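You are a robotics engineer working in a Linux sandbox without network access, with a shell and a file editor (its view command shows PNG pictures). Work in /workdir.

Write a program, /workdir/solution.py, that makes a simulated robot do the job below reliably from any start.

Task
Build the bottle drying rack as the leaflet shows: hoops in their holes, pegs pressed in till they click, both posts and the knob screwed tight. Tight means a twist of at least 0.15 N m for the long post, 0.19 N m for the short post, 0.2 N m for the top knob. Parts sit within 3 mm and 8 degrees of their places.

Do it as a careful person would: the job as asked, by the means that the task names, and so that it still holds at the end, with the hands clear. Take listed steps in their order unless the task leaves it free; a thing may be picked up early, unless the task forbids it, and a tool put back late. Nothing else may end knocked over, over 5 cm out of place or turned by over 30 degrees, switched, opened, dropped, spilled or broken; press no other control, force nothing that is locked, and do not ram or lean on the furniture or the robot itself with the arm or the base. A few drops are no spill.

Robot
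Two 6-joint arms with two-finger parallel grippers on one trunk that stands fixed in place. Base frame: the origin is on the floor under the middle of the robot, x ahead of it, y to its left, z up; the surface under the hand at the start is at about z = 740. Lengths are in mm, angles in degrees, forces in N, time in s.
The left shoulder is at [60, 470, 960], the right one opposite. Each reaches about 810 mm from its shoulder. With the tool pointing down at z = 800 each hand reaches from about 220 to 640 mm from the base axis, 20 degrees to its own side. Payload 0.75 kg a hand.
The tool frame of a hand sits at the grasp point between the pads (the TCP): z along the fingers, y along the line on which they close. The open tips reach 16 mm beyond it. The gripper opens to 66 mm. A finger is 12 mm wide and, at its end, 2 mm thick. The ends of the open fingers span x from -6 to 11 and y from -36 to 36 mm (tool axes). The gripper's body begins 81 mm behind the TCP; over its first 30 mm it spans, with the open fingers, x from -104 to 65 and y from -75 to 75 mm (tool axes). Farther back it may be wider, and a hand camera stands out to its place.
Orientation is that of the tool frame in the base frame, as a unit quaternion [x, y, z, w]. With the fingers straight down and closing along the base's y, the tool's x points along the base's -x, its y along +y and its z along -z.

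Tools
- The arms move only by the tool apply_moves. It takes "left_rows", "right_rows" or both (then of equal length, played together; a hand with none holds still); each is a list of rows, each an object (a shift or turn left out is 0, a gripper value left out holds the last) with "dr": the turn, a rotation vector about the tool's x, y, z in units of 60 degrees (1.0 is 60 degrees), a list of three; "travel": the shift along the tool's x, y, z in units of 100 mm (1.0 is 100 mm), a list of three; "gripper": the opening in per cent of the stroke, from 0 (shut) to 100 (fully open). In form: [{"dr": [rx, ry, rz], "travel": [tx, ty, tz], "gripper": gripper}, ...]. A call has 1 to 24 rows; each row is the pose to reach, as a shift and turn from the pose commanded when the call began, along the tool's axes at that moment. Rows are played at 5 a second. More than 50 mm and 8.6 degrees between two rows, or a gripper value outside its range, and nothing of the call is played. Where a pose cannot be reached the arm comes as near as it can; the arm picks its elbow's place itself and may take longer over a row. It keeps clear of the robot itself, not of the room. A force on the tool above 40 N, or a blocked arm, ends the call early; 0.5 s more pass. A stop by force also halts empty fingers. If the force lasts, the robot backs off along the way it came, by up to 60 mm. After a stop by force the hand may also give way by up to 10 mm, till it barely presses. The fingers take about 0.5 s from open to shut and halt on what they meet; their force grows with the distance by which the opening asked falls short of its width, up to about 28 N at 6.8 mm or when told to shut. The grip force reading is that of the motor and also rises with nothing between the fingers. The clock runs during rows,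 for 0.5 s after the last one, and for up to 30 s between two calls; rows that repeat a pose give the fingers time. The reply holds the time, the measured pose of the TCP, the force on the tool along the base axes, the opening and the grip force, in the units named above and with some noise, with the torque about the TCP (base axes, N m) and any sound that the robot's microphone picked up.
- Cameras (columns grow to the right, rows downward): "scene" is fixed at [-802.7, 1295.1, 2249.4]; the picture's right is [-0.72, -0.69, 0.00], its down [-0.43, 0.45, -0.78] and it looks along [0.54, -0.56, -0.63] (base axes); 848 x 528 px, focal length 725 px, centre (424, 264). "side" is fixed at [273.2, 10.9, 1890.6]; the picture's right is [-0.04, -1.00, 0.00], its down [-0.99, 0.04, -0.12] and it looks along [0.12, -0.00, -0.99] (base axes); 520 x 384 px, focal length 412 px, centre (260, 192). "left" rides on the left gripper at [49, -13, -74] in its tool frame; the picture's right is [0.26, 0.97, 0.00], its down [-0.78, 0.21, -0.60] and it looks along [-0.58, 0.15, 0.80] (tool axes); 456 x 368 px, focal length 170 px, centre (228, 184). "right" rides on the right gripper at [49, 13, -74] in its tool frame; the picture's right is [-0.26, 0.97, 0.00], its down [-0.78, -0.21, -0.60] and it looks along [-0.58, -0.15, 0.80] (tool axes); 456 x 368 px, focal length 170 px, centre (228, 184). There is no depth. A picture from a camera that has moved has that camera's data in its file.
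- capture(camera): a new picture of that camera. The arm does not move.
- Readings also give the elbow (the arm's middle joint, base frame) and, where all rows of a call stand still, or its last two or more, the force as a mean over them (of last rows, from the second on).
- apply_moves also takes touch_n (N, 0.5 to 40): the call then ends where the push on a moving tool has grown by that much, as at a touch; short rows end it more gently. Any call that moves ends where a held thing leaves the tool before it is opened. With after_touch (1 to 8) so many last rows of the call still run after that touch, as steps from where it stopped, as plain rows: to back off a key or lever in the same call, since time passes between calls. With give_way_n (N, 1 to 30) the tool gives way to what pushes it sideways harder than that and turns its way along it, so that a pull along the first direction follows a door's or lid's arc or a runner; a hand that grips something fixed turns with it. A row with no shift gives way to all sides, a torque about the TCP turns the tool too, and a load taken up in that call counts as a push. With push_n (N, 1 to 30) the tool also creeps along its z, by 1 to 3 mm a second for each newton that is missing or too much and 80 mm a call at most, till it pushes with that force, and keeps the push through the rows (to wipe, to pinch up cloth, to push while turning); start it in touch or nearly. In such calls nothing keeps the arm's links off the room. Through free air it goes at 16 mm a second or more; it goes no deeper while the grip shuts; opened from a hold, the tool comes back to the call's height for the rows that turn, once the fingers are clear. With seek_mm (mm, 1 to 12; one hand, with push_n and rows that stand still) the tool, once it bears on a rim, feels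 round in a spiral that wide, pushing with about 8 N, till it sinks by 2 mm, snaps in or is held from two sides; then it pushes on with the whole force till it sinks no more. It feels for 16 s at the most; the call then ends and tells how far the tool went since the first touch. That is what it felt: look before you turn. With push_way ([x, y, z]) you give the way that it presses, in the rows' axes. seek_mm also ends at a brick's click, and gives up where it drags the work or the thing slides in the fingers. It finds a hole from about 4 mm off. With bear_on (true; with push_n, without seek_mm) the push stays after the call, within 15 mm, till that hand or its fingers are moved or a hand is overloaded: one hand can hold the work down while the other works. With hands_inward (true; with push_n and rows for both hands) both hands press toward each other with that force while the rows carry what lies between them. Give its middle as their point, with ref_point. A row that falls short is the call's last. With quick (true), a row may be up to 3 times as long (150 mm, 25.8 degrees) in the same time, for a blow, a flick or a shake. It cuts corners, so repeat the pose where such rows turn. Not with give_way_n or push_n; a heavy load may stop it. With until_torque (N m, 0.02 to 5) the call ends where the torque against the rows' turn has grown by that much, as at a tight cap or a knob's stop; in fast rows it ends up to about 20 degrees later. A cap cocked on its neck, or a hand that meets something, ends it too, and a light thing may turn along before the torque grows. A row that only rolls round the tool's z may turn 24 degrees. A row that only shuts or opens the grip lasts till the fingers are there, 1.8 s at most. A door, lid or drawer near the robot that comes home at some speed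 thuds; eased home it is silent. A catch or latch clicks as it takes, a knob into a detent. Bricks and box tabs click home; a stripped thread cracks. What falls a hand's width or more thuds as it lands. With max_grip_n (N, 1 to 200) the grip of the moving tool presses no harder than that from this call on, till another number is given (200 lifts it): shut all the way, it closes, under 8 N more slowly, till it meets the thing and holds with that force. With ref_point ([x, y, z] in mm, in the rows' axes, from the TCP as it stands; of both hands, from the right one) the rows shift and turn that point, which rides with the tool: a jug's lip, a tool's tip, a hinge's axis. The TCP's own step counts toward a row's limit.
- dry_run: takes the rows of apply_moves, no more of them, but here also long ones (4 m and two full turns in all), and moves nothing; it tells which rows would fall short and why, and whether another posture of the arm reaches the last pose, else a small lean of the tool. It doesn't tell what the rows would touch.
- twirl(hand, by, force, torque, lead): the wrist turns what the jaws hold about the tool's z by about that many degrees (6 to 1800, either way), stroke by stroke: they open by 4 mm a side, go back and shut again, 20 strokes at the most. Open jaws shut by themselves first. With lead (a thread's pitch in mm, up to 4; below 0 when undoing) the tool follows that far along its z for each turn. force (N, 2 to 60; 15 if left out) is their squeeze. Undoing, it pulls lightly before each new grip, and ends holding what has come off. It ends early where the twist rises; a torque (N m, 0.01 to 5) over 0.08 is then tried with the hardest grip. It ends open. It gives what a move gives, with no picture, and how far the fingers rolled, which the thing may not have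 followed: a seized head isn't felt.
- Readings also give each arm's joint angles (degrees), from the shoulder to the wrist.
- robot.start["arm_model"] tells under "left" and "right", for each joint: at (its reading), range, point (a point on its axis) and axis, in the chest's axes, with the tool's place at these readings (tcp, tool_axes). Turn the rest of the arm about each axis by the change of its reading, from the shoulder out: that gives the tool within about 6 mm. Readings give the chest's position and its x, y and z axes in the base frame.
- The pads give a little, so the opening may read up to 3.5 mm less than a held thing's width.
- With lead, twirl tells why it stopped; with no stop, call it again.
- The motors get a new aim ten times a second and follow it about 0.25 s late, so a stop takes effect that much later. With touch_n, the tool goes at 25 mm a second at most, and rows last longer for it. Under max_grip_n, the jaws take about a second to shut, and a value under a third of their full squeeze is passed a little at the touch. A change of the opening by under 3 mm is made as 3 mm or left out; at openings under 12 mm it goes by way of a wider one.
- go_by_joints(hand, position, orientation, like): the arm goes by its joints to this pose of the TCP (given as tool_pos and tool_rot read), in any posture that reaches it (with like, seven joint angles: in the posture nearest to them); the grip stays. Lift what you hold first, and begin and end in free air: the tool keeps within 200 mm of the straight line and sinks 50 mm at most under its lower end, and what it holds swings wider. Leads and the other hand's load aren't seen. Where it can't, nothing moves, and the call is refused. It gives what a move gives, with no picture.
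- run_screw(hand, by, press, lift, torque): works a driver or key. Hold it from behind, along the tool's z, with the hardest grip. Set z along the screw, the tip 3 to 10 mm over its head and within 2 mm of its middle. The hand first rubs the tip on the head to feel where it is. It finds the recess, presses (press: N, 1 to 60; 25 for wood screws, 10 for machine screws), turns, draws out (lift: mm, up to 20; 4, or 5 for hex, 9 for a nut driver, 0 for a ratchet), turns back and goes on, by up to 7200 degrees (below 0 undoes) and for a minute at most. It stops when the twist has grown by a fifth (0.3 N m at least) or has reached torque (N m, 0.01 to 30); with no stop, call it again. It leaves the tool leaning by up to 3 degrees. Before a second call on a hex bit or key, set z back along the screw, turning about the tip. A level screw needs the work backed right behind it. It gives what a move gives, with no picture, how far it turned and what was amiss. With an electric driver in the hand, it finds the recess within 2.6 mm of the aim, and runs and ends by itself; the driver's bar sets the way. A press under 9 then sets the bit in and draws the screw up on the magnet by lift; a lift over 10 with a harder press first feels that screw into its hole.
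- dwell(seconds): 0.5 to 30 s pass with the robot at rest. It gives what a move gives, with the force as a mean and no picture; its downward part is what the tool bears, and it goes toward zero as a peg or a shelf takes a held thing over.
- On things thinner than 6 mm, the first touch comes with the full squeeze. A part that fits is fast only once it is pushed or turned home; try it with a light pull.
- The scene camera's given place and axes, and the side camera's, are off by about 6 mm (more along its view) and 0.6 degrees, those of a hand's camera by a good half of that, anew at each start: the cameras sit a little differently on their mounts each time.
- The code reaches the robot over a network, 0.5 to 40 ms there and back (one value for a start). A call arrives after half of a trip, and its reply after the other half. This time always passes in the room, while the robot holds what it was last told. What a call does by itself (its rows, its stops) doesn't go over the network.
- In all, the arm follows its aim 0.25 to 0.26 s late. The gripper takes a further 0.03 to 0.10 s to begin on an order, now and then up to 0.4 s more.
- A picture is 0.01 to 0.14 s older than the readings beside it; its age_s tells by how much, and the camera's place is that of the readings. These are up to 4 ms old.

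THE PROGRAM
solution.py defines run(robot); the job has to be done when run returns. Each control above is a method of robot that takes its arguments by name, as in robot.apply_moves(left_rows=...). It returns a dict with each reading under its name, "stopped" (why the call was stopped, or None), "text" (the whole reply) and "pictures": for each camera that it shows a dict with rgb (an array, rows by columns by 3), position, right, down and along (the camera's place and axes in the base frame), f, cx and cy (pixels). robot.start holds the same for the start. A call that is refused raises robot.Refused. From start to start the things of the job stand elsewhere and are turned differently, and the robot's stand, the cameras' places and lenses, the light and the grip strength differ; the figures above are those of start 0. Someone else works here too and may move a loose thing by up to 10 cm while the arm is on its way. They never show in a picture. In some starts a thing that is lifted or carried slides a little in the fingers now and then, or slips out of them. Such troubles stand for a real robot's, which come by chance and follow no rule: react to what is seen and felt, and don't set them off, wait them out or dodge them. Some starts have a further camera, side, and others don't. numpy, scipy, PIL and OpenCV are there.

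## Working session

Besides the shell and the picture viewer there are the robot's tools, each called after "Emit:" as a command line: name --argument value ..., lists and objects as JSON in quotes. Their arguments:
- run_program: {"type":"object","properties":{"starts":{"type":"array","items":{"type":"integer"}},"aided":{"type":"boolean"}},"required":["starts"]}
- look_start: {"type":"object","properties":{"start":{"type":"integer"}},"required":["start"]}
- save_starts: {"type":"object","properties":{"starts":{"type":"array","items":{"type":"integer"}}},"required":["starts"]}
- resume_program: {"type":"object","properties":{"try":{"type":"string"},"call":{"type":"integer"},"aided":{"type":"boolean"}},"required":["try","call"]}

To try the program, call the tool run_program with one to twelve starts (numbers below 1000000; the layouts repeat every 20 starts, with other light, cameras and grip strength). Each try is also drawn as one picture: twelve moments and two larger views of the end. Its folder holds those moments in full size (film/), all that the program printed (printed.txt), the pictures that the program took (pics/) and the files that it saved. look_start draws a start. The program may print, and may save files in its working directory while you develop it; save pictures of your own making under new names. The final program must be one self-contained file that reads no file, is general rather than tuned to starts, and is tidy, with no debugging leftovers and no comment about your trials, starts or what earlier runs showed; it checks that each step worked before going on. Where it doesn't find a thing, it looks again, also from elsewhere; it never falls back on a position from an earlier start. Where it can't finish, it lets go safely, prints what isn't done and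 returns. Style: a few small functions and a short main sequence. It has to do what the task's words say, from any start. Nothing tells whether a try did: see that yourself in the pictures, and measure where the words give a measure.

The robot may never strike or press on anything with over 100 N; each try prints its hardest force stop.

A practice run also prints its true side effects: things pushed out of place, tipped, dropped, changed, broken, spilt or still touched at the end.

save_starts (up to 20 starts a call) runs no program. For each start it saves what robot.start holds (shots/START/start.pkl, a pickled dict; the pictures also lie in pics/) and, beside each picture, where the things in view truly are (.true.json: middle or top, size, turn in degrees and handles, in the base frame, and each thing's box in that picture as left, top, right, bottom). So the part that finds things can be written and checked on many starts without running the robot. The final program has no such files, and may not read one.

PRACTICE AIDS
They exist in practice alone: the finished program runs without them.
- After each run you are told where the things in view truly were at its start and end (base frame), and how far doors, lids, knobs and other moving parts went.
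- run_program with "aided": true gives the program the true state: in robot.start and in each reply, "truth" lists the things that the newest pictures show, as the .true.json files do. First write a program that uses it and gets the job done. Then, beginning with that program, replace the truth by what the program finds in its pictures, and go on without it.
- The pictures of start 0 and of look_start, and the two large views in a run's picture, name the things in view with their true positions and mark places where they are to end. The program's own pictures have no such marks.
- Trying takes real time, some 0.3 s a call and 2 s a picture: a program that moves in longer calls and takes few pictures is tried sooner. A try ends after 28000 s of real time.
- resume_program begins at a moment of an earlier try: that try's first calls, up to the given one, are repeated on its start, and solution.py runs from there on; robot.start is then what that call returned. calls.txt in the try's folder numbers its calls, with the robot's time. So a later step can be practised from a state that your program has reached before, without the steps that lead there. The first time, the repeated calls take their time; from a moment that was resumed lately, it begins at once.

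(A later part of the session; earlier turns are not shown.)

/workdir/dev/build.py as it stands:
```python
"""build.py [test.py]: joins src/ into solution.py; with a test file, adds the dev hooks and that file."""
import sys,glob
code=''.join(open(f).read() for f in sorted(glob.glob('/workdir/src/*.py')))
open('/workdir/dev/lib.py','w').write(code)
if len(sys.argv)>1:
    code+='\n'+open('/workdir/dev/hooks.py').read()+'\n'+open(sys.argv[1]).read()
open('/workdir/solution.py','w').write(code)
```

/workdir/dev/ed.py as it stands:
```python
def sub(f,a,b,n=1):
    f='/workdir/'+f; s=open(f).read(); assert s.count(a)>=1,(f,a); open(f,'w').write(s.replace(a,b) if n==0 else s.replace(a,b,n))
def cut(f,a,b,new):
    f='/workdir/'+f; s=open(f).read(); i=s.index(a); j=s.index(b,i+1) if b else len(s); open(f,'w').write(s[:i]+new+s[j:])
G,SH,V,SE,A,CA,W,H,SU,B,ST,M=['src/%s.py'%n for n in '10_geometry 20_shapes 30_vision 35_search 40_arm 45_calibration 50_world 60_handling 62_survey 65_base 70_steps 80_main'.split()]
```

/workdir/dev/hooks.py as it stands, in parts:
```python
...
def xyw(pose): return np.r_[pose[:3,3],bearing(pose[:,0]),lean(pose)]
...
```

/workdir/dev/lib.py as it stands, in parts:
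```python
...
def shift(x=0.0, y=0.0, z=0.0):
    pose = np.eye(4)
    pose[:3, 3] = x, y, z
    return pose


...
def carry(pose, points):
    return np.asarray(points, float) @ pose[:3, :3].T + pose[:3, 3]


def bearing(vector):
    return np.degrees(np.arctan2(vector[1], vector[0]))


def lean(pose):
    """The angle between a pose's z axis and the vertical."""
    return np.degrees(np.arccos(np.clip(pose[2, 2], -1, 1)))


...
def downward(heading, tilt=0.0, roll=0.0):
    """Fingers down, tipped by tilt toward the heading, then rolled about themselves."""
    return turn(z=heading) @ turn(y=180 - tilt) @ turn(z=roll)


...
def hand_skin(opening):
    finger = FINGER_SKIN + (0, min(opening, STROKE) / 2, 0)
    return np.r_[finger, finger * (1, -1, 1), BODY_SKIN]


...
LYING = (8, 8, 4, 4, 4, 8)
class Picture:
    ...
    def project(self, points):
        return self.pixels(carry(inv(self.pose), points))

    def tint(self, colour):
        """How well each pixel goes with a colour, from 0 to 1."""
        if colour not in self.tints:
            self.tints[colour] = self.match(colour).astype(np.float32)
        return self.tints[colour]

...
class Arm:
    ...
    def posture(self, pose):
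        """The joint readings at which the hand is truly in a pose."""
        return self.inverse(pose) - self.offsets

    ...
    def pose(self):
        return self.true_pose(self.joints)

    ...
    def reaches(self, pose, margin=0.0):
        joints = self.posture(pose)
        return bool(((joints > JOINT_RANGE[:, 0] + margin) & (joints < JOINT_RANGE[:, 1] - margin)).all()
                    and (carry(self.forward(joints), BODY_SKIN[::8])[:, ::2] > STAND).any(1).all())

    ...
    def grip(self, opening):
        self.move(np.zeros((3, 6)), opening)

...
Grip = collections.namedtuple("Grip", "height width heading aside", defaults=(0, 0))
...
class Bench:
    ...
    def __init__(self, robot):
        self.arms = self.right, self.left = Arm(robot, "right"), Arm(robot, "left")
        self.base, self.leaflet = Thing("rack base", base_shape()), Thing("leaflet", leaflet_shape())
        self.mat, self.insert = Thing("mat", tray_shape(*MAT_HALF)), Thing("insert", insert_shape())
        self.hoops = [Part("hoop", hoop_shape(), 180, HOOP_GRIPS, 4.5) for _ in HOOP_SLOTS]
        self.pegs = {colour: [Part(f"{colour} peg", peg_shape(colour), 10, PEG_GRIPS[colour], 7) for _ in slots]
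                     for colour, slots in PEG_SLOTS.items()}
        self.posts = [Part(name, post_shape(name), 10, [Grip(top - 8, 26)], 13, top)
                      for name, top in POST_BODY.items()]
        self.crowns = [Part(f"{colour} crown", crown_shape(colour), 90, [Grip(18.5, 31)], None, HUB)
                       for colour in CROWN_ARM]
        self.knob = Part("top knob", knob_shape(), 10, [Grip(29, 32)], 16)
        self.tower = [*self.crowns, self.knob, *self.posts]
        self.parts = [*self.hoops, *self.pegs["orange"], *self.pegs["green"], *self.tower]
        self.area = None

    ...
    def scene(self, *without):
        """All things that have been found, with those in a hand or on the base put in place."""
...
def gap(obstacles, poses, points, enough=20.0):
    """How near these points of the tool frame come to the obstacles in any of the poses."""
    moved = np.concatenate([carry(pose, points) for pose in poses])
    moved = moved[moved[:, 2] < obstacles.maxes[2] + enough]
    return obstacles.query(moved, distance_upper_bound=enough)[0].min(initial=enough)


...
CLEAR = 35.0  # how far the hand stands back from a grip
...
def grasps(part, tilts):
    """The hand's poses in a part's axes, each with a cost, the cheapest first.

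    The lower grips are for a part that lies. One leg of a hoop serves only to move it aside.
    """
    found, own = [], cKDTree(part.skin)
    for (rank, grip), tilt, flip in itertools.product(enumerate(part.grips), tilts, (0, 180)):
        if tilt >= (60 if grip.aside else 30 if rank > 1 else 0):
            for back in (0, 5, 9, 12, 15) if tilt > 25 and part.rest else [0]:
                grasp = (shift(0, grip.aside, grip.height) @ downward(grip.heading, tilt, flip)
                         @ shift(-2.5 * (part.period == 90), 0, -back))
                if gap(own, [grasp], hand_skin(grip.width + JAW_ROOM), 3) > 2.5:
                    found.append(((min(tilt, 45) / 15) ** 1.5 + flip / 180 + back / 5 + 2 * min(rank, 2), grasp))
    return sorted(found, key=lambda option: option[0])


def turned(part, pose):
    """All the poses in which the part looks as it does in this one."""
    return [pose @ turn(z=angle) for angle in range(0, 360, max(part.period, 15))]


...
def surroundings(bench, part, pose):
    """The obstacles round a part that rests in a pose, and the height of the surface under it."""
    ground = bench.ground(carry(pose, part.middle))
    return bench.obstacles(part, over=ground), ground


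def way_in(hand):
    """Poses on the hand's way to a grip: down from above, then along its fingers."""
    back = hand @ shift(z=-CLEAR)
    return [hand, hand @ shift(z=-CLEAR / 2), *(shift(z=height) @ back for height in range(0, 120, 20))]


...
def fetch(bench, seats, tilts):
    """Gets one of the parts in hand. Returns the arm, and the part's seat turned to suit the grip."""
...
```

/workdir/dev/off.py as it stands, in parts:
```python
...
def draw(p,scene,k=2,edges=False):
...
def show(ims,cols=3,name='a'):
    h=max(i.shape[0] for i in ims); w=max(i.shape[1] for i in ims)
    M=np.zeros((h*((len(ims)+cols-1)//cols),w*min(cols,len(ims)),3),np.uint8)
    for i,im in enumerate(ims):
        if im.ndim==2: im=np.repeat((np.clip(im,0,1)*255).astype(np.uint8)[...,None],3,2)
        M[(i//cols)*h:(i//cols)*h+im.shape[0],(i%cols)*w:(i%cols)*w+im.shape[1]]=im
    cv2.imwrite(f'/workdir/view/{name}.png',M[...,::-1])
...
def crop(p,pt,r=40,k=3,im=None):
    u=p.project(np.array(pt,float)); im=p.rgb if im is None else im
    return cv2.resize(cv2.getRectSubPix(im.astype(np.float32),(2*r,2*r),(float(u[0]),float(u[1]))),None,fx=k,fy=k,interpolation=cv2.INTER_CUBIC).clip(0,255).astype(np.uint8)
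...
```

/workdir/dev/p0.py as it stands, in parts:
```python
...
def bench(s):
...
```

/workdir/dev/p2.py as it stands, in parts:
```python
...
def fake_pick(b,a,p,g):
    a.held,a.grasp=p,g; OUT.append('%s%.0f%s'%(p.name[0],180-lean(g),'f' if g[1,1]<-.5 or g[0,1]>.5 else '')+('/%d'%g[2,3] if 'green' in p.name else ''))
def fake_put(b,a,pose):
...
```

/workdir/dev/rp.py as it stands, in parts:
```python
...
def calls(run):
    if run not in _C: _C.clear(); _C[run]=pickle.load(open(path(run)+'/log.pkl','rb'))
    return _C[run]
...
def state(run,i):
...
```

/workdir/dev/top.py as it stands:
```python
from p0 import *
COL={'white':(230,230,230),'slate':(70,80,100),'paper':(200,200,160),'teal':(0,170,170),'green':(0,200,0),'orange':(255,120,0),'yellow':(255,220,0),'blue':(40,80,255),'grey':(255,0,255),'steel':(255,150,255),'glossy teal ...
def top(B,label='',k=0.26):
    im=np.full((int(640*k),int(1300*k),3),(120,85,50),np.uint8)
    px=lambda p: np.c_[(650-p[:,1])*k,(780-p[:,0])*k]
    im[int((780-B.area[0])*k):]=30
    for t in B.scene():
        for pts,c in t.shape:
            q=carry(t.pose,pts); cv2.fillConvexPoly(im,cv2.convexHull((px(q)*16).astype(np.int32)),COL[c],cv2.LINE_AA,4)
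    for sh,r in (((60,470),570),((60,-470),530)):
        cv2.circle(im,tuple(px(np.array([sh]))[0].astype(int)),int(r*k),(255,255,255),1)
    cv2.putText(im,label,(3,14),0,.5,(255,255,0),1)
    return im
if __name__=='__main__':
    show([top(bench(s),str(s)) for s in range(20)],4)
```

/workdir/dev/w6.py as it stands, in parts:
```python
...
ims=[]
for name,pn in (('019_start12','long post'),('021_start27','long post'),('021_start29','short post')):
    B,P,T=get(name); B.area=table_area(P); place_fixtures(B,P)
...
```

```bash
cd /workdir/dev; cat > p5.py <<'E'
from top import *
s=14; B=bench(s); h=B.posts[1]; a=B.right; print(xyw(h.pose),bearing(h.pose[:,2]),xyw(B.leaflet.pose))
ob,gr=surroundings(B,h,h.pose); pts=hand_skin(42)
for tilt in range(100,165,10):
  for flip in (0,180):
    for back in (0,5,10,13,16,18):
      g=shift(z=47)@downward(0,tilt,flip)@shift(z=-back)
      for v in turned(h,h.pose):
        hand=v@g
        if a.reaches(hand,4) and carry(hand,pts)[:,2].min()>gr: print(tilt,flip,back,'%.2f'%hand[2,1],a.posture(hand).round(),a.reaches(hand@shift(z=-CLEAR),1),a.reaches(shift(z=CLEAR)@hand,1),'low %.1f'%(carry(hand,pts)[:,2].min()-gr),'gap %.1f'%gap(ob,way_in(hand),pts,14),'own %.1f'%gap(cKDTree(h.skin),[g],pts,5))
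E
python3 p5.py
```

```text
[ 675.6 -212.8  752.6   22.8   90. ] 26.818315486943938 [742.  63. 740.  -4.   0.]
130 0 18 -0.26 [ 28.  77.  36. -24.  27.  12.] True True low 3.6 gap 0.8 own 5.0
130 0 18 0.00 [23. 76. 35.  7. 27. -9.] True True low 9.2 gap 0.8 own 5.0
```

```bash
cd /workdir/dev && grep -h "pick ('short post" ../runs/021_start34/log.txt ../runs/016_start114/log.txt; cat > e.py <<'E'
from ed import *
sub(H,'''                    found.append(((min(tilt, 45) / 15) ** 1.5 + flip / 180 + back / 5 + 2 * min(rank, 2), grasp))
''','''                    cost = (min(tilt, 45) / 15) ** 1.5 + flip / 180 + back / 5 + 2 * min(rank, 2) + grip.width / 10
                    found.append((cost, grasp))
''')
sub(W,'[Grip(top - 8, 26)]','[Grip(z, 26) for z in (top - 8, top / 2, 12)]')
E
python3 e.py; cd ..; python3 dev/build.py dev/t3.py; cd dev; sed -i "s/if 'green' in p.name else ''))/if 'green' in p.name or 'short' in p.name else ''))/" p2.py; export OMP_NUM_THREADS=1; (timeout 500 python3 p2.py 0 1 2 3 4 5 6 7 8 9 > /tmp/a0 2>&1 &  timeout 500 python3 p2.py 10 11 12 13 14 15 16 17 18 19 > /tmp/a1 2>&1; wait); cat /tmp/a0 /tmp/a1 | sed 's/\[[^]]*\]//g; s/d[lr][0-9]* //g; s/ o[0-9]* o[0-9]* o[0-9]* g[0-9/]* g[0-9/]* g[0-9/]*//' | tr -s ' '
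```

```text
 775  1413    pick ('short post', array([ 677.5, -211.9,  752.6, -147.5,   90.2]), 'tilt 130')
 791  1444    pick ('short post', array([ 430.6, -554.4,  752.5, -102.2,   90.3]), 'tilt 64')
 808  1474    pick ('short post', array([ 403.3, -548.5,  739.3,  -14.9,    0.5]), 'tilt 0')
 488   814   pick ('short post', array([ 676.7, -211.4,  753.2, -134.6,   90. ]), 'tilt 130')
 505   847   pick ('short post', array([ 429.8, -553.4,  751. , -102.7,   90. ]), 'tilt 64')
 521   878   pick ('short post', array([ 443.6, -267.4,  744.2,   15. ,    0.5]), 'tilt 0')
 0 h24f h8 h0 l0 y0 s64/49 >up s0/47 b0 t0 3s
 1 h8 h8 h0 l0 y0 s64/49 >up s0/47 b0 t0 10s
 2 s56f/55 >up h16 h8 h8 l0 y0 s0/47 b0 t0 7s
 3 t0 >up h16 h0 h0 l0 y0 s64/49 >up s0/47 b0 t0 12s
 4 h16 h0 h0 l0 y0 s100/46 >LY s64/49 >up s0/47 b0 t0 3s
 5 h0 h0 h0 t8 >up l0 y0 s56f/49 >up s0/47 b0 t0 6s
 6 h16 h8 h8 l0 y0 s0/47 b0 t0 3s
 7 s90f/47 >LY h16 h8 h8 l0 y0 s64/49 >up s0/47 b0 t0 6s
 8 t0 >up h16 h16 h8 l0 y0 s120/42 >LY s64/49 >up s0/47 b0 t0 12s
 9 h16 h16 h8 l0 y0 s48/47 >up s0/47 b0 t0 6s
10 s64/49 >up h16 h8 h0 l0 y0 s0/47 b0 t0 2s
11 s56f/52 >up h8 h0 h0 l0 y0 s0/47 b0 t0 2s
12 s90f/47 >LY h16 h0 h0 l0 y0 s64/50 >up s0/47 b0 t0 5s
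13 h16 h8 h0 l0 y0 s48/47 >up s0/47 b0 t0 3s
14 h24 h8 h8 l0 y0 s120/7 >LY s56/52 >up s0/47 b0 t0 25s
15 h16 h8 h0 l0 y0 s64/50 >up s0/47 b0 t0 5s
16 t32 >up h16 h16f h8 l0 y0 s0/47 b0 t0 12s
17 h16 h8 h8 l0 y0 s100/46 >LY s64/53 >up s0/47 b0 t0 9s
18 h16 h0 h0 l0 y0 s48/47 >up s0/47 b0 t0 2s
19 h16 h8 h8 l0 y0 s0/47 b0 t0 6s
```

```bash
cd /workdir && python3 dev/build.py dev/t3.py && rm -rf /tmp/src_022 && cp -r src /tmp/src_022
```

```text
(no output)
```

Emit:
run_program --starts '[40,41,42,43,44,45,46,47,49,50,51,53]' --aided true

```text
start 40: the simulator could not run this start; take another

start 41: the simulator could not run this start; take another

start 42: the simulator could not run this start; take another

start 43: the program ran to its end; ended at 1386 s after 642 calls; force stops 0; side effects: none; picture: runs/022_start43/film.png
truly, at the start (base frame, mm): rack base middle [498.0, -58.0, 755.0], turned 92.0 degrees; lid hoop middle [343.0, 339.0, 783.0], turned -84.0 degrees; lid hoop middle [350.0, 269.0, 783.0], turned -84.0 degrees; lid hoop middle [358.0, 199.0, 783.0], turned -84.0 degrees; yellow crown middle [392.0, -361.0, 761.0], turned -43.0 degrees; blue crown middle [405.0, -485.0, 761.0], turned -90.0 degrees; long green peg middle [507.0, 357.0, 817.0], turned -84.0 degrees; long green peg middle [514.0, 288.0, 817.0], turned -84.0 degrees; long green peg middle [522.0, 218.0, 817.0], turned -84.0 degrees; short orange peg middle [437.0, 349.0, 789.0], turned -84.0 degrees; short orange peg middle [445.0, 280.0, 789.0], turned -84.0 degrees; short orange peg middle [453.0, 210.0, 789.0], turned -84.0 degrees; long post middle [525.0, -345.0, 804.0], turned -90.0 degrees; short post middle [326.0, -581.0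, 753.0], turned -30.0 degrees; top knob middle [593.0, -282.0, 756.0], turned 116.0 degrees; peg insert middle [420.0, 277.0, 749.0], turned -84.0 degrees
truly, at the end (base frame, mm): rack base middle [380.0, -59.0, 755.0], turned -90.0 degrees; lid hoop middle [333.0, -199.0, 795.0], turned 90.0 degrees; lid hoop middle [333.0, -159.0, 795.0], turned 90.0 degrees; lid hoop middle [333.0, -119.0, 795.0], turned 90.0 degrees; yellow crown middle [392.0, -361.0, 761.0], turned -43.0 degrees; blue crown middle [405.0, -485.0, 761.0], turned -90.0 degrees; long green peg middle [430.0, 86.0, 829.0], turned -135.0 degrees; long green peg middle [430.0, 21.0, 829.0], turned -124.0 degrees; long green peg middle [430.0, -44.0, 829.0], turned 62.0 degrees; short orange peg middle [335.0, 21.0, 801.0], turned -135.0 degrees; short orange peg middle [335.0, -44.0, 801.0], turned -129.0 degrees; short orange peg middle [382.0, 133.0, 748.0], turned -92.0 degrees; long post middle [525.0, -345.0, 804.0], turned -90.0 degrees; short post middle [326.0, -581.0, 753.0], turned -30.0 degrees; top knob middle [471.0, -639.0, 756.0], turned -44.0 degrees; tree insert middle [440.0, -420.0, 744.0], turned -90.0 degrees
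set_hoop: dropped
press_peg: dropped
press_peg: dropped
press_peg: no orange peg is to be had
press_peg: no orange peg is to be had
press_peg: no orange peg is to be had
press_peg: no orange peg is to be had

start 44: the simulator could not run this start; take another

start 45: the program ran to its end; ended at 868 s after 390 calls; force stops 0; side effects: none; picture: runs/022_start45/film.png
truly, at the start (base frame, mm): rack base middle [464.0, -21.0, 755.0], turned -179.0 degrees; lid hoop middle [367.0, 347.0, 783.0], turned -103.0 degrees; lid hoop middle [352.0, 279.0, 783.0], turned -103.0 degrees; lid hoop middle [336.0, 211.0, 783.0], turned -103.0 degrees; yellow crown middle [404.0, -351.0, 761.0], turned -16.0 degrees; blue crown middle [449.0, -476.0, 761.0], turned 140.0 degrees; long green peg middle [528.0, 310.0, 817.0], turned -103.0 degrees; long green peg middle [513.0, 242.0, 817.0], turned -103.0 degrees; long green peg middle [497.0, 174.0, 817.0], turned -103.0 degrees; short orange peg middle [460.0, 326.0, 789.0], turned -103.0 degrees; short orange peg middle [444.0, 257.0, 789.0], turned -103.0 degrees; short orange peg middle [429.0, 189.0, 789.0], turned -103.0 degrees; long post middle [525.0, -345.0, 804.0], turned -90.0 degrees; short post middle [456.0, -615.0, 753.0], turned 123.0 degrees; top knob middle [610.0, -242.0, 756.0], turned -56.0 degrees; peg insert middle [420.0, 263.0, 749.0], turned -103.0 degrees
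truly, at the end (base frame, mm): rack base middle [457.0, -120.0, 755.0], turned -150.0 degrees; lid hoop middle [347.0, -129.0, 795.0], turned -150.0 degrees; lid hoop middle [504.0, 432.0, 745.0], turned -73.0 degrees; lid hoop middle [382.0, -109.0, 795.0], turned -150.0 degrees; yellow crown middle [404.0, -351.0, 761.0], turned -16.0 degrees; blue crown middle [449.0, -476.0, 761.0], turned 140.0 degrees; long green peg middle [527.0, 310.0, 817.0], turned -103.0 degrees; long green peg middle [511.0, 242.0, 817.0], turned -103.0 degrees; long green peg middle [495.0, 174.0, 817.0], turned -103.0 degrees; short orange peg middle [459.0, 326.0, 789.0], turned -103.0 degrees; short orange peg middle [443.0, 258.0, 789.0], turned -103.0 degrees; short orange peg middle [375.0, 46.0, 748.0], turned 160.0 degrees; long post middle [525.0, -345.0, 804.0], turned -90.0 degrees; short post middle [456.0, -615.0, 753.0], turned 123.0 degrees; top knob middle [585.0, -582.0, 756.0], turned -94.0 degrees; tree insert middle [440.0, -420.0, 744.0], turned -90.0 degrees
set_hoop: dropped
set_hoop: no hoop is to be had
set_hoop: no hoop is to be had
set_hoop: no hoop is to be had
set_hoop: no hoop is to be had
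press_peg: dropped
press_peg: the orange peg is not where it was seen
press_peg: the orange peg is not where it was seen
press_peg: the orange peg is not where it was seen

start 46: the program ran to its end; ended at 1345 s after 650 calls; force stops 0; side effects: dr hoop2 on the floor; picture: runs/022_start46/film.png
truly, at the start (base frame, mm): rack base middle [458.0, -32.0, 755.0], turned -63.0 degrees; lid hoop middle [363.0, 388.0, 783.0], turned -87.0 degrees; lid hoop middle [366.0, 318.0, 783.0], turned -87.0 degrees; lid hoop middle [370.0, 248.0, 783.0], turned -87.0 degrees; yellow crown middle [383.0, -329.0, 761.0], turned -90.0 degrees; blue crown middle [403.0, -439.0, 761.0], turned -90.0 degrees; long green peg middle [527.0, 396.0, 817.0], turned -87.0 degrees; long green peg middle [531.0, 327.0, 817.0], turned -87.0 degrees; long green peg middle [535.0, 257.0, 817.0], turned -87.0 degrees; short orange peg middle [457.0, 393.0, 789.0], turned -87.0 degrees; short orange peg middle [461.0, 323.0, 789.0], turned -87.0 degrees; short orange peg middle [465.0, 253.0, 789.0], turned -87.0 degrees; long post middle [523.0, -299.0, 804.0], turned -90.0 degrees; short post middle [523.0, -374.0, 784.0], turned -90.0 degrees; top knob middle [523.0, -449.0, 761.0], turned -90.0 degrees; peg insert middle [436.0, 322.0, 749.0], turned -87.0 degrees
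truly, at the end (base frame, mm): rack base middle [406.0, 43.0, 760.0], turned -132.0 degrees; lid hoop middle [304.0, -3.0, 798.0], turned -132.0 degrees; lid hoop middle [277.0, -33.0, 797.0], turned -132.0 degrees; lid hoop middle [137.0, -464.0, 5.0], turned -108.0 degrees; yellow crown middle [383.0, -329.0, 761.0], turned -90.0 degrees; blue crown middle [403.0, -439.0, 761.0], turned -90.0 degrees; long green peg middle [495.0, 68.0, 834.0], turned -124.0 degrees; long green peg middle [538.0, 116.0, 836.0], turned -144.0 degrees; long green peg middle [453.0, 20.0, 833.0], turned 167.0 degrees; short orange peg middle [426.0, 132.0, 808.0], turned -117.0 degrees; short orange peg middle [469.0, 180.0, 810.0], turned -111.0 degrees; short orange peg middle [383.0, 83.0, 807.0], turned -118.0 degrees; long post middle [523.0, -299.0, 804.0], turned -90.0 degrees; short post middle [523.0, -374.0, 784.0], turned -90.0 degrees; top knob middle [523.0, -449.0, 761.0], turned -90.0 degrees; tree insert middle [438.0, -374.0, 744.0], turned -90.0 degrees
set_hoop: dropped
set_hoop: the rack base is not where it was seen
set_hoop: the left arm stopped in row 24 (left hand): the held thing left the tool; the commanded pose is now the measured one
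set_hoop: no hoop is to be seen
set_hoop: no hoop is to be seen
set_hoop: no hoop is to be seen
set_hoop: no hoop is to be seen
press_peg: dropped
press_peg: dropped
press_peg: the rack base is not where it was seen
press_peg: the left hand is held up
press_peg: dropped

start 47: the program ran to its end; ended at 1057 s after 556 calls; force stops 0; side effects: none; picture: runs/022_start47/film.png
truly, at the start (base frame, mm): rack base middle [494.0, -69.0, 755.0], turned -87.0 degrees; lid hoop middle [340.0, 354.0, 783.0], turned -83.0 degrees; lid hoop middle [348.0, 284.0, 783.0], turned -83.0 degrees; lid hoop middle [356.0, 215.0, 783.0], turned -83.0 degrees; yellow crown middle [385.0, -375.0, 761.0], turned -90.0 degrees; blue crown middle [405.0, -485.0, 761.0], turned -90.0 degrees; long green peg middle [503.0, 374.0, 817.0], turned -83.0 degrees; long green peg middle [512.0, 304.0, 817.0], turned -83.0 degrees; long green peg middle [520.0, 235.0, 817.0], turned -83.0 degrees; short orange peg middle [434.0, 365.0, 789.0], turned -83.0 degrees; short orange peg middle [442.0, 296.0, 789.0], turned -83.0 degrees; short orange peg middle [451.0, 226.0, 789.0], turned -83.0 degrees; long post middle [525.0, -345.0, 804.0], turned -90.0 degrees; short post middle [317.0, -163.0, 753.0], turned -160.0 degrees; top knob middle [336.0, -565.0, 756.0], turned 84.0 degrees; peg insert middle [417.0, 293.0, 749.0], turned -83.0 degrees
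truly, at the end (base frame, mm): rack base middle [401.0, -28.0, 755.0], turned -93.0 degrees; lid hoop middle [351.0, -85.0, 795.0], turned 87.0 degrees; lid hoop middle [349.0, -125.0, 795.0], turned -93.0 degrees; lid hoop middle [347.0, -165.0, 795.0], turned -93.0 degrees; yellow crown middle [385.0, -375.0, 761.0], turned -90.0 degrees; blue crown middle [405.0, -485.0, 761.0], turned -90.0 degrees; long green peg middle [460.0, 113.0, 829.0], turned -127.0 degrees; long green peg middle [457.0, 48.0, 829.0], turned -125.0 degrees; long green peg middle [453.0, -17.0, 829.0], turned 164.0 degrees; short orange peg middle [365.0, 119.0, 802.0], turned -124.0 degrees; short orange peg middle [361.0, 54.0, 801.0], turned -96.0 degrees; short orange peg middle [357.0, -11.0, 802.0], turned -104.0 degrees; long post middle [525.0, -345.0, 804.0], turned -90.0 degrees; short post middle [462.0, -626.0, 753.0], turned 178.0 degrees; top knob middle [336.0, -565.0, 756.0], turned 84.0 degrees; tree insert middle [440.0, -420.0, 744.0], turned -90.0 degrees
set_hoop: dropped
press_peg: dropped
press_peg: dropped
press_peg: the green peg lies the other way round

start 49: the program ran to its end; ended at 1007 s after 504 calls; force stops 0; side effects: none; picture: runs/022_start49/film.png
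truly, at the start (base frame, mm): rack base middle [434.0, -87.0, 755.0], turned -94.0 degrees; lid hoop middle [377.0, 351.0, 783.0], turned -94.0 degrees; lid hoop middle [372.0, 281.0, 783.0], turned -94.0 degrees; lid hoop middle [367.0, 211.0, 783.0], turned -94.0 degrees; yellow crown middle [384.0, -366.0, 761.0], turned -89.0 degrees; blue crown middle [403.0, -474.0, 761.0], turned -88.0 degrees; long green peg middle [541.0, 339.0, 817.0], turned -94.0 degrees; long green peg middle [536.0, 269.0, 817.0], turned -94.0 degrees; long green peg middle [531.0, 200.0, 817.0], turned -94.0 degrees; short orange peg middle [472.0, 344.0, 789.0], turned -94.0 degrees; short orange peg middle [467.0, 274.0, 789.0], turned -94.0 degrees; short orange peg middle [462.0, 205.0, 789.0], turned -94.0 degrees; long post middle [523.0, -334.0, 804.0], turned -89.0 degrees; short post middle [461.0, -490.0, 758.0], turned 126.0 degrees; top knob middle [471.0, -611.0, 756.0], turned 138.0 degrees; peg insert middle [442.0, 276.0, 749.0], turned -94.0 degrees
truly, at the end (base frame, mm): rack base middle [387.0, -33.0, 755.0], turned -107.0 degrees; lid hoop middle [324.0, -77.0, 795.0], turned 73.0 degrees; lid hoop middle [312.0, -115.0, 795.0], turned 73.0 degrees; lid hoop middle [301.0, -153.0, 795.0], turned -107.0 degrees; yellow crown middle [384.0, -366.0, 761.0], turned -89.0 degrees; blue crown middle [403.0, -474.0, 761.0], turned -88.0 degrees; long green peg middle [457.0, 325.0, 753.0], turned -111.0 degrees; long green peg middle [458.0, 28.0, 829.0], turned -124.0 degrees; long green peg middle [439.0, -33.0, 829.0], turned -118.0 degrees; short orange peg middle [367.0, 57.0, 801.0], turned -123.0 degrees; short orange peg middle [348.0, -5.0, 801.0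], turned -105.0 degrees; short orange peg middle [496.0, 491.0, 748.0], turned -159.0 degrees; long post middle [523.0, -334.0, 804.0], turned -89.0 degrees; short post middle [461.0, -490.0, 758.0], turned 126.0 degrees; top knob middle [471.0, -611.0, 756.0], turned 138.0 degrees; tree insert middle [439.0, -410.0, 744.0], turned -89.0 degrees
set_hoop: dropped
set_hoop: dropped
press_peg: dropped
press_peg: the left arm stopped in row 2 (left hand): the held thing left the tool; the commanded pose is now the measured one
press_peg: the orange peg is not where it was seen
press_peg: dropped
press_peg: the left hand is held up
press_peg: the left hand is held up
press_peg: the left hand is held up

start 50: the simulator could not run this start; take another

start 51: the program ran to its end; ended at 876 s after 467 calls; force stops 1, the hardest at 41 N; side effects: none; picture: runs/022_start51/film.png
truly, at the start (base frame, mm): rack base middle [407.0, 87.0, 755.0], turned -88.0 degrees; lid hoop middle [295.0, 482.0, 783.0], turned -91.0 degrees; lid hoop middle [294.0, 412.0, 783.0], turned -91.0 degrees; lid hoop middle [293.0, 342.0, 783.0], turned -91.0 degrees; yellow crown middle [344.0, -204.0, 761.0], turned 69.0 degrees; blue crown middle [382.0, -326.0, 761.0], turned 161.0 degrees; long green peg middle [460.0, 480.0, 817.0], turned -91.0 degrees; long green peg middle [459.0, 410.0, 817.0], turned -91.0 degrees; long green peg middle [458.0, 340.0, 817.0], turned -91.0 degrees; short orange peg middle [390.0, 481.0, 789.0], turned -91.0 degrees; short orange peg middle [389.0, 411.0, 789.0], turned -91.0 degrees; short orange peg middle [388.0, 341.0, 789.0], turned -91.0 degrees; long post middle [475.0, -195.0, 804.0], turned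 -90.0 degrees; short post middle [563.0, -27.0, 753.0], turned -108.0 degrees; top knob middle [393.0, -461.0, 756.0], turned 123.0 degrees; peg insert middle [364.0, 411.0, 749.0], turned -91.0 degrees
truly, at the end (base frame, mm): rack base middle [327.0, 62.0, 755.0], turned -97.0 degrees; lid hoop middle [273.0, 8.0, 795.0], turned -97.0 degrees; lid hoop middle [269.0, -28.0, 795.0], turned 83.0 degrees; lid hoop middle [264.0, -72.0, 795.0], turned -97.0 degrees; yellow crown middle [344.0, -204.0, 761.0], turned 69.0 degrees; blue crown middle [382.0, -326.0, 761.0], turned 161.0 degrees; long green peg middle [394.0, 200.0, 829.0], turned -6.0 degrees; long green peg middle [386.0, 136.0, 829.0], turned -142.0 degrees; long green peg middle [378.0, 71.0, 829.0], turned -128.0 degrees; short orange peg middle [300.0, 211.0, 802.0], turned -131.0 degrees; short orange peg middle [292.0, 147.0, 802.0], turned -140.0 degrees; short orange peg middle [284.0, 82.0, 801.0], turned -129.0 degrees; long post middle [475.0, -195.0, 804.0], turned -90.0 degrees; short post middle [525.0, -469.0, 779.0], turned -75.0 degrees; top knob middle [393.0, -461.0, 756.0], turned 123.0 degrees; peg insert middle [360.0, 412.0, 749.0], turned -91.0 degrees
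set_hoop: dropped
set_hoop: the left arm stopped in row 5 (left hand): the force on the tool passed its limit at 41 N (the readings are from after the stop); the commanded pose is now the measured one
press_peg: dropped
press_peg: dropped

start 53: the simulator could not run this start; take another
```

```bash
cd /workdir; ls runs | grep 022; free -g | head -2; df -h /workdir | tail -1; du -sh runs; python3 dev/st.py 022 | cut -c1-900
```

```text
022_start40
022_start41
022_start42
022_start43
022_start44
022_start45
022_start46
022_start47
022_start49
022_start50
022_start51
022_start53
               total        used        free      shared  buff/cache   available
Mem:               3           0           3           0           0           3
/dev/vda        252G  8.2G   73G  11% /
6.2G	runs
 41 DD | 66 134
 43 P DD h h <hoop [352. 317. 848.]> [146 travel dropped] P h DDDDDDDDD <orange peg [431. 131. 875.]> [356 travel dropped] o@13 o2@16 <green peg [506. 141. 871.]> [451 travel dropped] g@13 g@16 g@13 [554 press_peg no orange peg is to be had] [586 press_peg no orange peg is to be had] [614 press_peg no orange peg is to be had] [642 press_peg no orange peg is to be had] <skip press_peg> END | 642 1386
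 45 h <hoop [370. 155. 864.]> [77 travel dropped] h [134 set_hoop no hoop is to be had] [167 set_hoop no hoop is to be had] [195 set_hoop no hoop is to be had] [223 set_hoop no hoop is to be had] <skip set_hoop> P D <orange peg [451. 154. 860.]> [263 travel dropped] P [315 pick the orange peg is not where it was seen] [350 pick the orange peg is not where it was seen] [385 pick the orange peg is not where it was seen] <skip press_peg> END | 390 868
 46 DDD <hoop [395. 112. 883.]> [101 travel dropped] P [162 set_hoop the rack base is not where it was seen] {169 ['heard: thud, thud']  24 (left hand): the held thing left the tool} [169 move the left arm stopped in row 24 (left hand): the held th] h h [243 set_hoop no hoop is to be seen] [276 set_hoop no hoop is to be seen] [304 set_hoop no hoop is to be seen] [332 set_hoop no hoop is to be seen] <skip set_hoop> o2@13 <orange peg [471. 273. 856.]> [375 travel dropped] o@13 o@10 <green peg [532. 193. 893.]> [456 travel dropped] [463 press_peg the rack base is not where it was seen] [475 press_peg the left hand is held up] P g@13 <green peg [550. 261. 873.]> [550 travel dropped] P g@13 g@16 END | 650 1345
 47 P DDDD h h <hoop [347. 354. 895.]> [172 travel dropped] h4 DD o@13 <orange peg [440. 210. 857.]> [321 travel dropped] o@13 o@13 <green peg [506. 88. 878.]> [404 travel dropped] [439 pick the green peg lies the other way round] P g@13 g@10 g@16 END | 556 1057
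 49 DDD h <hoop [379. 255. 852.]> [119 travel dropped] h <hoop [370. 354. 886.]> [183 travel dropped] h DD <orange peg [430. 123. 855.]> [279 travel dropped] {280 []  2 (left hand): the held thing left the tool} [280 move the left arm stopped in row 2 (left hand): the held thi] P [330 pick the orange peg is not where it was seen] o@13 o@13 g@13 g@13 <green peg [533. 284. 866.]> [457 travel dropped] [468 press_peg the left hand is held up] [480 press_peg the left hand is held up] P [489 put_down the left hand is held up] <skip press_peg> P END | 504 1007
 51 P D h <hoop [366. 255. 920.]> {119 ['heard: thud'] None} [120 travel dropped] P {176 []  5 (left hand): the force on the tool passed its limit at 41 N (the} [176 move the left arm stopped in row 5 (left hand): the force on] h h <orange peg [365. 208. 855.]> [268 travel dropped] o2@13 o@13 o@13 g@13 g@13 <green peg [459. 369. 869.]> [391 travel dropped] P g@13 END | 467 876
 53 D | 52 109
```

```bash
cd /workdir && for s in 40 41 42 44 50 53; do ls runs/022_start$s | tr '\n' ' '; tail -n 2 runs/022_start$s/log.txt 2>/dev/null | cut -c1-150; echo; done; cd dev; for s in 1 3 8 16; do /usr/bin/time -f "%M kB" python3 p2.py $s 2>&1 | tail -1; done; dmesg 2>/dev/null | tail -5
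```

```text
pics printed.txt solution.py 
log.txt pics printed.txt solution.py   65   132    glance rack base 0.97/508 d[ 0.  -0.   0.1  0.1]
  66   134    grip ('tips', array([760.4, 760.5]))

pics printed.txt solution.py 
pics printed.txt solution.py 
pics printed.txt solution.py 
log.txt pics printed.txt solution.py   51   107    glance rack base 0.83/677 d[ 0.1 -0.  -0.1  0.1]
  52   109    grip ('tips', array([759.1, 759.3]))

bash: line 226: /usr/bin/time: No such file or directory
bash: line 226: /usr/bin/time: No such file or directory
bash: line 226: /usr/bin/time: No such file or directory
bash: line 226: /usr/bin/time: No such file or directory
```

```bash
cd /workdir && f(){ awk -v a=$2 -v b=$3 '$1>=a&&$1<=b{print substr($0,1,190)}' runs/022_start$1/log.txt; echo; }; f 45 263 352; f 49 279 332;
```

```text
 263   538   TROUBLE in travel dropped
 263   538  recover 1
 295   600    hunt -> ('hoop', '0.85', array([531.,  55., 744., 142.,  87.]), [([347.0, -129.0, 795.0], -150.0, 0), ([511.0, 75.0, 745.0], -50.0, 88), ([382.0, -109.0, 795.0], -150.0, 0)]) 
 295   600    hunt -> ('orange peg', '0.78', array([395.,  15., 747., 112.,  91.]), [([459.0, 326.0, 789.0], -103.0, 0), ([443.0, 258.0, 789.0], -103.0, 0), ([375.0, 46.0, 748.0], 160.0, 92)
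 295   600   locate_parts -> [('hoop', array([531.,  55., 744., 142.,  87.])), ('orange peg', array([395.,  15., 747., 112.,  91.])), ('short post', array([ 486., -642.,  752.,  152.,   89.]
 295   600  recover -> ok cpu22
 295   600    pick ('left', 'hoop', array([531.4,  54.7, 743.6, 142.3,  86.8]), 'tilt 80', array([-15.,  25.,  28.]))
 298   632     glance hoop 0.99/188 d[ 1.  -0.4  1.   1.5]
 300   635     glance hoop 0.97/392 d[-0.1  0.2 -0.1  0.1]
 301   637     push 
 302   639     push -> F [ 0.2 -1.5 10.4] T -0.05 open 23.1 
 302   639     grip ('tips', array([741.2, 741.1]))
 304   642    pick -> F [ 0.1 -0.2 -2.4] T -0.01 open 5.8 
 304   642    put_down [503.3 406.1 744.5 107.2  90. ]
 307   650     check_grip -> ('hoop 0.98/213 d[-0.5  0.7 -0.4  0.5]', 'truth', ([504.0, 436.0, 769.0], 138.0, 91)) 
 308   653     push foot [-54.4 403.7  -7.4]
 309   655     push -> foot [-52.7 404.3 -11.5]F [-5.9 -0.3 13.5] T -0.02 open 6.0 
 312   660    put_down -> done 
 312   660   bring_near -> ('hoop', True) 
 312   660    pick ('left', 'orange peg', array([394.8,  15.2, 747.1, -67.6,  90.5]), 'tilt 100', array([-12.,   0.,  75.]))
 315   667     glance orange peg 0.30/83 d[-0.3 -0.4 -1.   2.8]
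 315   667    TROUBLE in pick the orange peg is not where it was seen
 315   667  recover 2
 348   731    hunt -> ('orange peg', '0.73', array([394.,  15., 749., -50.,  92.]), [([459.0, 326.0, 789.0], -103.0, 0), ([443.0, 258.0, 789.0], -103.0, 0), ([375.0, 46.0, 748.0], 160.0, 92)
 348   731   locate_parts -> [('hoop', array([506., 403., 746., 111.,  89.])), ('orange peg', array([394.,  15., 749., -50.,  92.])), ('short post', array([ 485., -641.,  752.,  141.,   89.]
 348   731  recover -> ok cpu25
 348   731    pick ('left', 'orange peg', array([394.3,  15.5, 748.7, -49.8,  92. ]), 'tilt 90', array([-12.,   0.,  77.]))
 350   766     glance orange peg 0.09/78 d[-0.3 -1.2  0.1  0.8]
 350   766    TROUBLE in pick the orange peg is not where it was seen
 350   766  recover 3

 279   539   TROUBLE in travel dropped
 279   539  recover 1
 280   540     !! [] stopped in row 2 (left hand): the held thing left the tool; the commanded pose is now the measured one
 280   540    TROUBLE in move the left arm stopped in row 2 (left hand): the held thing left the tool; the commanded pose is now the measured one
 280   540  recover 2
 312   602    hunt -> ('orange peg', '0.83', array([414.,  92., 766., -36.,  93.]), [([470.0, 345.0, 789.0], -95.0, 0), ([465.0, 275.0, 789.0], -95.0, 0), ([453.0, 70.0, 765.0], 58.0, 92)]) 
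 312   602   locate_parts -> [('orange peg', array([414.,  92., 766., -36.,  93.])), ('short post', array([ 431., -512.,  759.,  -98.,   89.]))] base [ 386.   -31.6  740.  -107.     0.1] cpu
 312   602  recover -> ok cpu9
 312   602   plan -> none 
 312   602   plan -> none 
 312   602    pick ('left', 'orange peg', array([414.5,  91.7, 765.5, 143.8,  93.2]), 'tilt 100', array([-12.,   0.,  31.]))
 314   619     glance orange peg 0.94/94 d[-1.6  1.   2.5  0.7]
 316   622     glance orange peg 0.92/195 d[-0.6 -0.   1.1  1.1]
 317   624     push 
 318   625     push -> F [0.9 0.4 3.7] T -0.06 open 27.7 
 318   625     grip ('tips', array([757.8, 757. ]))
 320   629    pick -> F [ 0.7 -2.2 -1.5] T 0.04 open 11.4 
 320   629    put_down [508.7 456.8 747.  113.9  90. ]
 323   639     check_grip -> ('orange peg 0.29/63 d[-0.  -0.9  1.3  1.2]', 'truth', ([494.0, 498.0, 771.0], -155.0, 89)) 
 324   642     push foot [160.8 461.   -4.7]
 325   644     push -> foot [161.1 460.5 -12.3]F [-5.7  0.4  5.9] T -0.06 open 11.4 
 328   648    put_down -> done 
 328   648   bring_near -> ('orange peg', True) 
 328   648   pick ('left', 'orange peg', array([509.4, 456.2, 746.3, -78.1,  90.1]), 'tilt 48', array([-7.,  0., 83.]))
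 330   653    glance orange peg 0.47/100 d[-2.2  0.8  3.   3.8]
 330   653   TROUBLE in pick the orange peg is not where it was seen
 330   653  recover 3
```

```bash
cd /workdir/dev && cat > w4.py <<'E'
from rp import *
ims=[]
for run,caps,nm in (('022_start45',(315,350),'orange'),('022_start49',(323,330),'orange'),('021_start27',(341,),'orange'),('022_start43',(),'orange')):
  C=calls(run)
  for c in caps:
    B,a,p=state(run,c); peg=[q for q in B.parts if q.seat is None and q.pose is not None and lean(q.pose)>45 and nm in q.name][0]; B.scene()
    m=carry(peg.pose,peg.middle)
    ims+=[crop(p,m,70,2),crop(p,m,70,2,draw(p,B.scene(),1)),crop(p,m,70,2,np.repeat(p.tint('orange')[...,None]*255,3,2)),crop(p,m,70,2,np.repeat((p.hsv[...,:1]-10)*8,3,2)),crop(p,m,70,2,np.repeat((p.hsv[...,1:2]-.4)*425,3,2))]
    u=p.project(m).astype(int); print(run,c,[np.round(p.hsv[u[1]+dy,u[0]+dx]*(1,100,100)) for dx,dy in((0,0),(25,25),(-25,25))])
show(ims,5)
E
python3 w4.py
```

```text
022_start45 315 [array([29., 82., 65.]), array([29., 56., 33.]), array([29., 59., 27.])]
022_start45 350 [array([27., 84., 50.]), array([31., 56., 34.]), array([30., 56., 25.])]
022_start49 323 [array([24., 65., 56.]), array([12., 29.,  7.]), array([26., 40., 14.])]
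022_start49 330 [array([28., 76., 82.]), array([29., 49., 62.]), array([30., 45., 19.])]
021_start27 341 [array([29., 79., 50.]), array([213.,  17.,  51.]), array([30., 44., 42.])]
```

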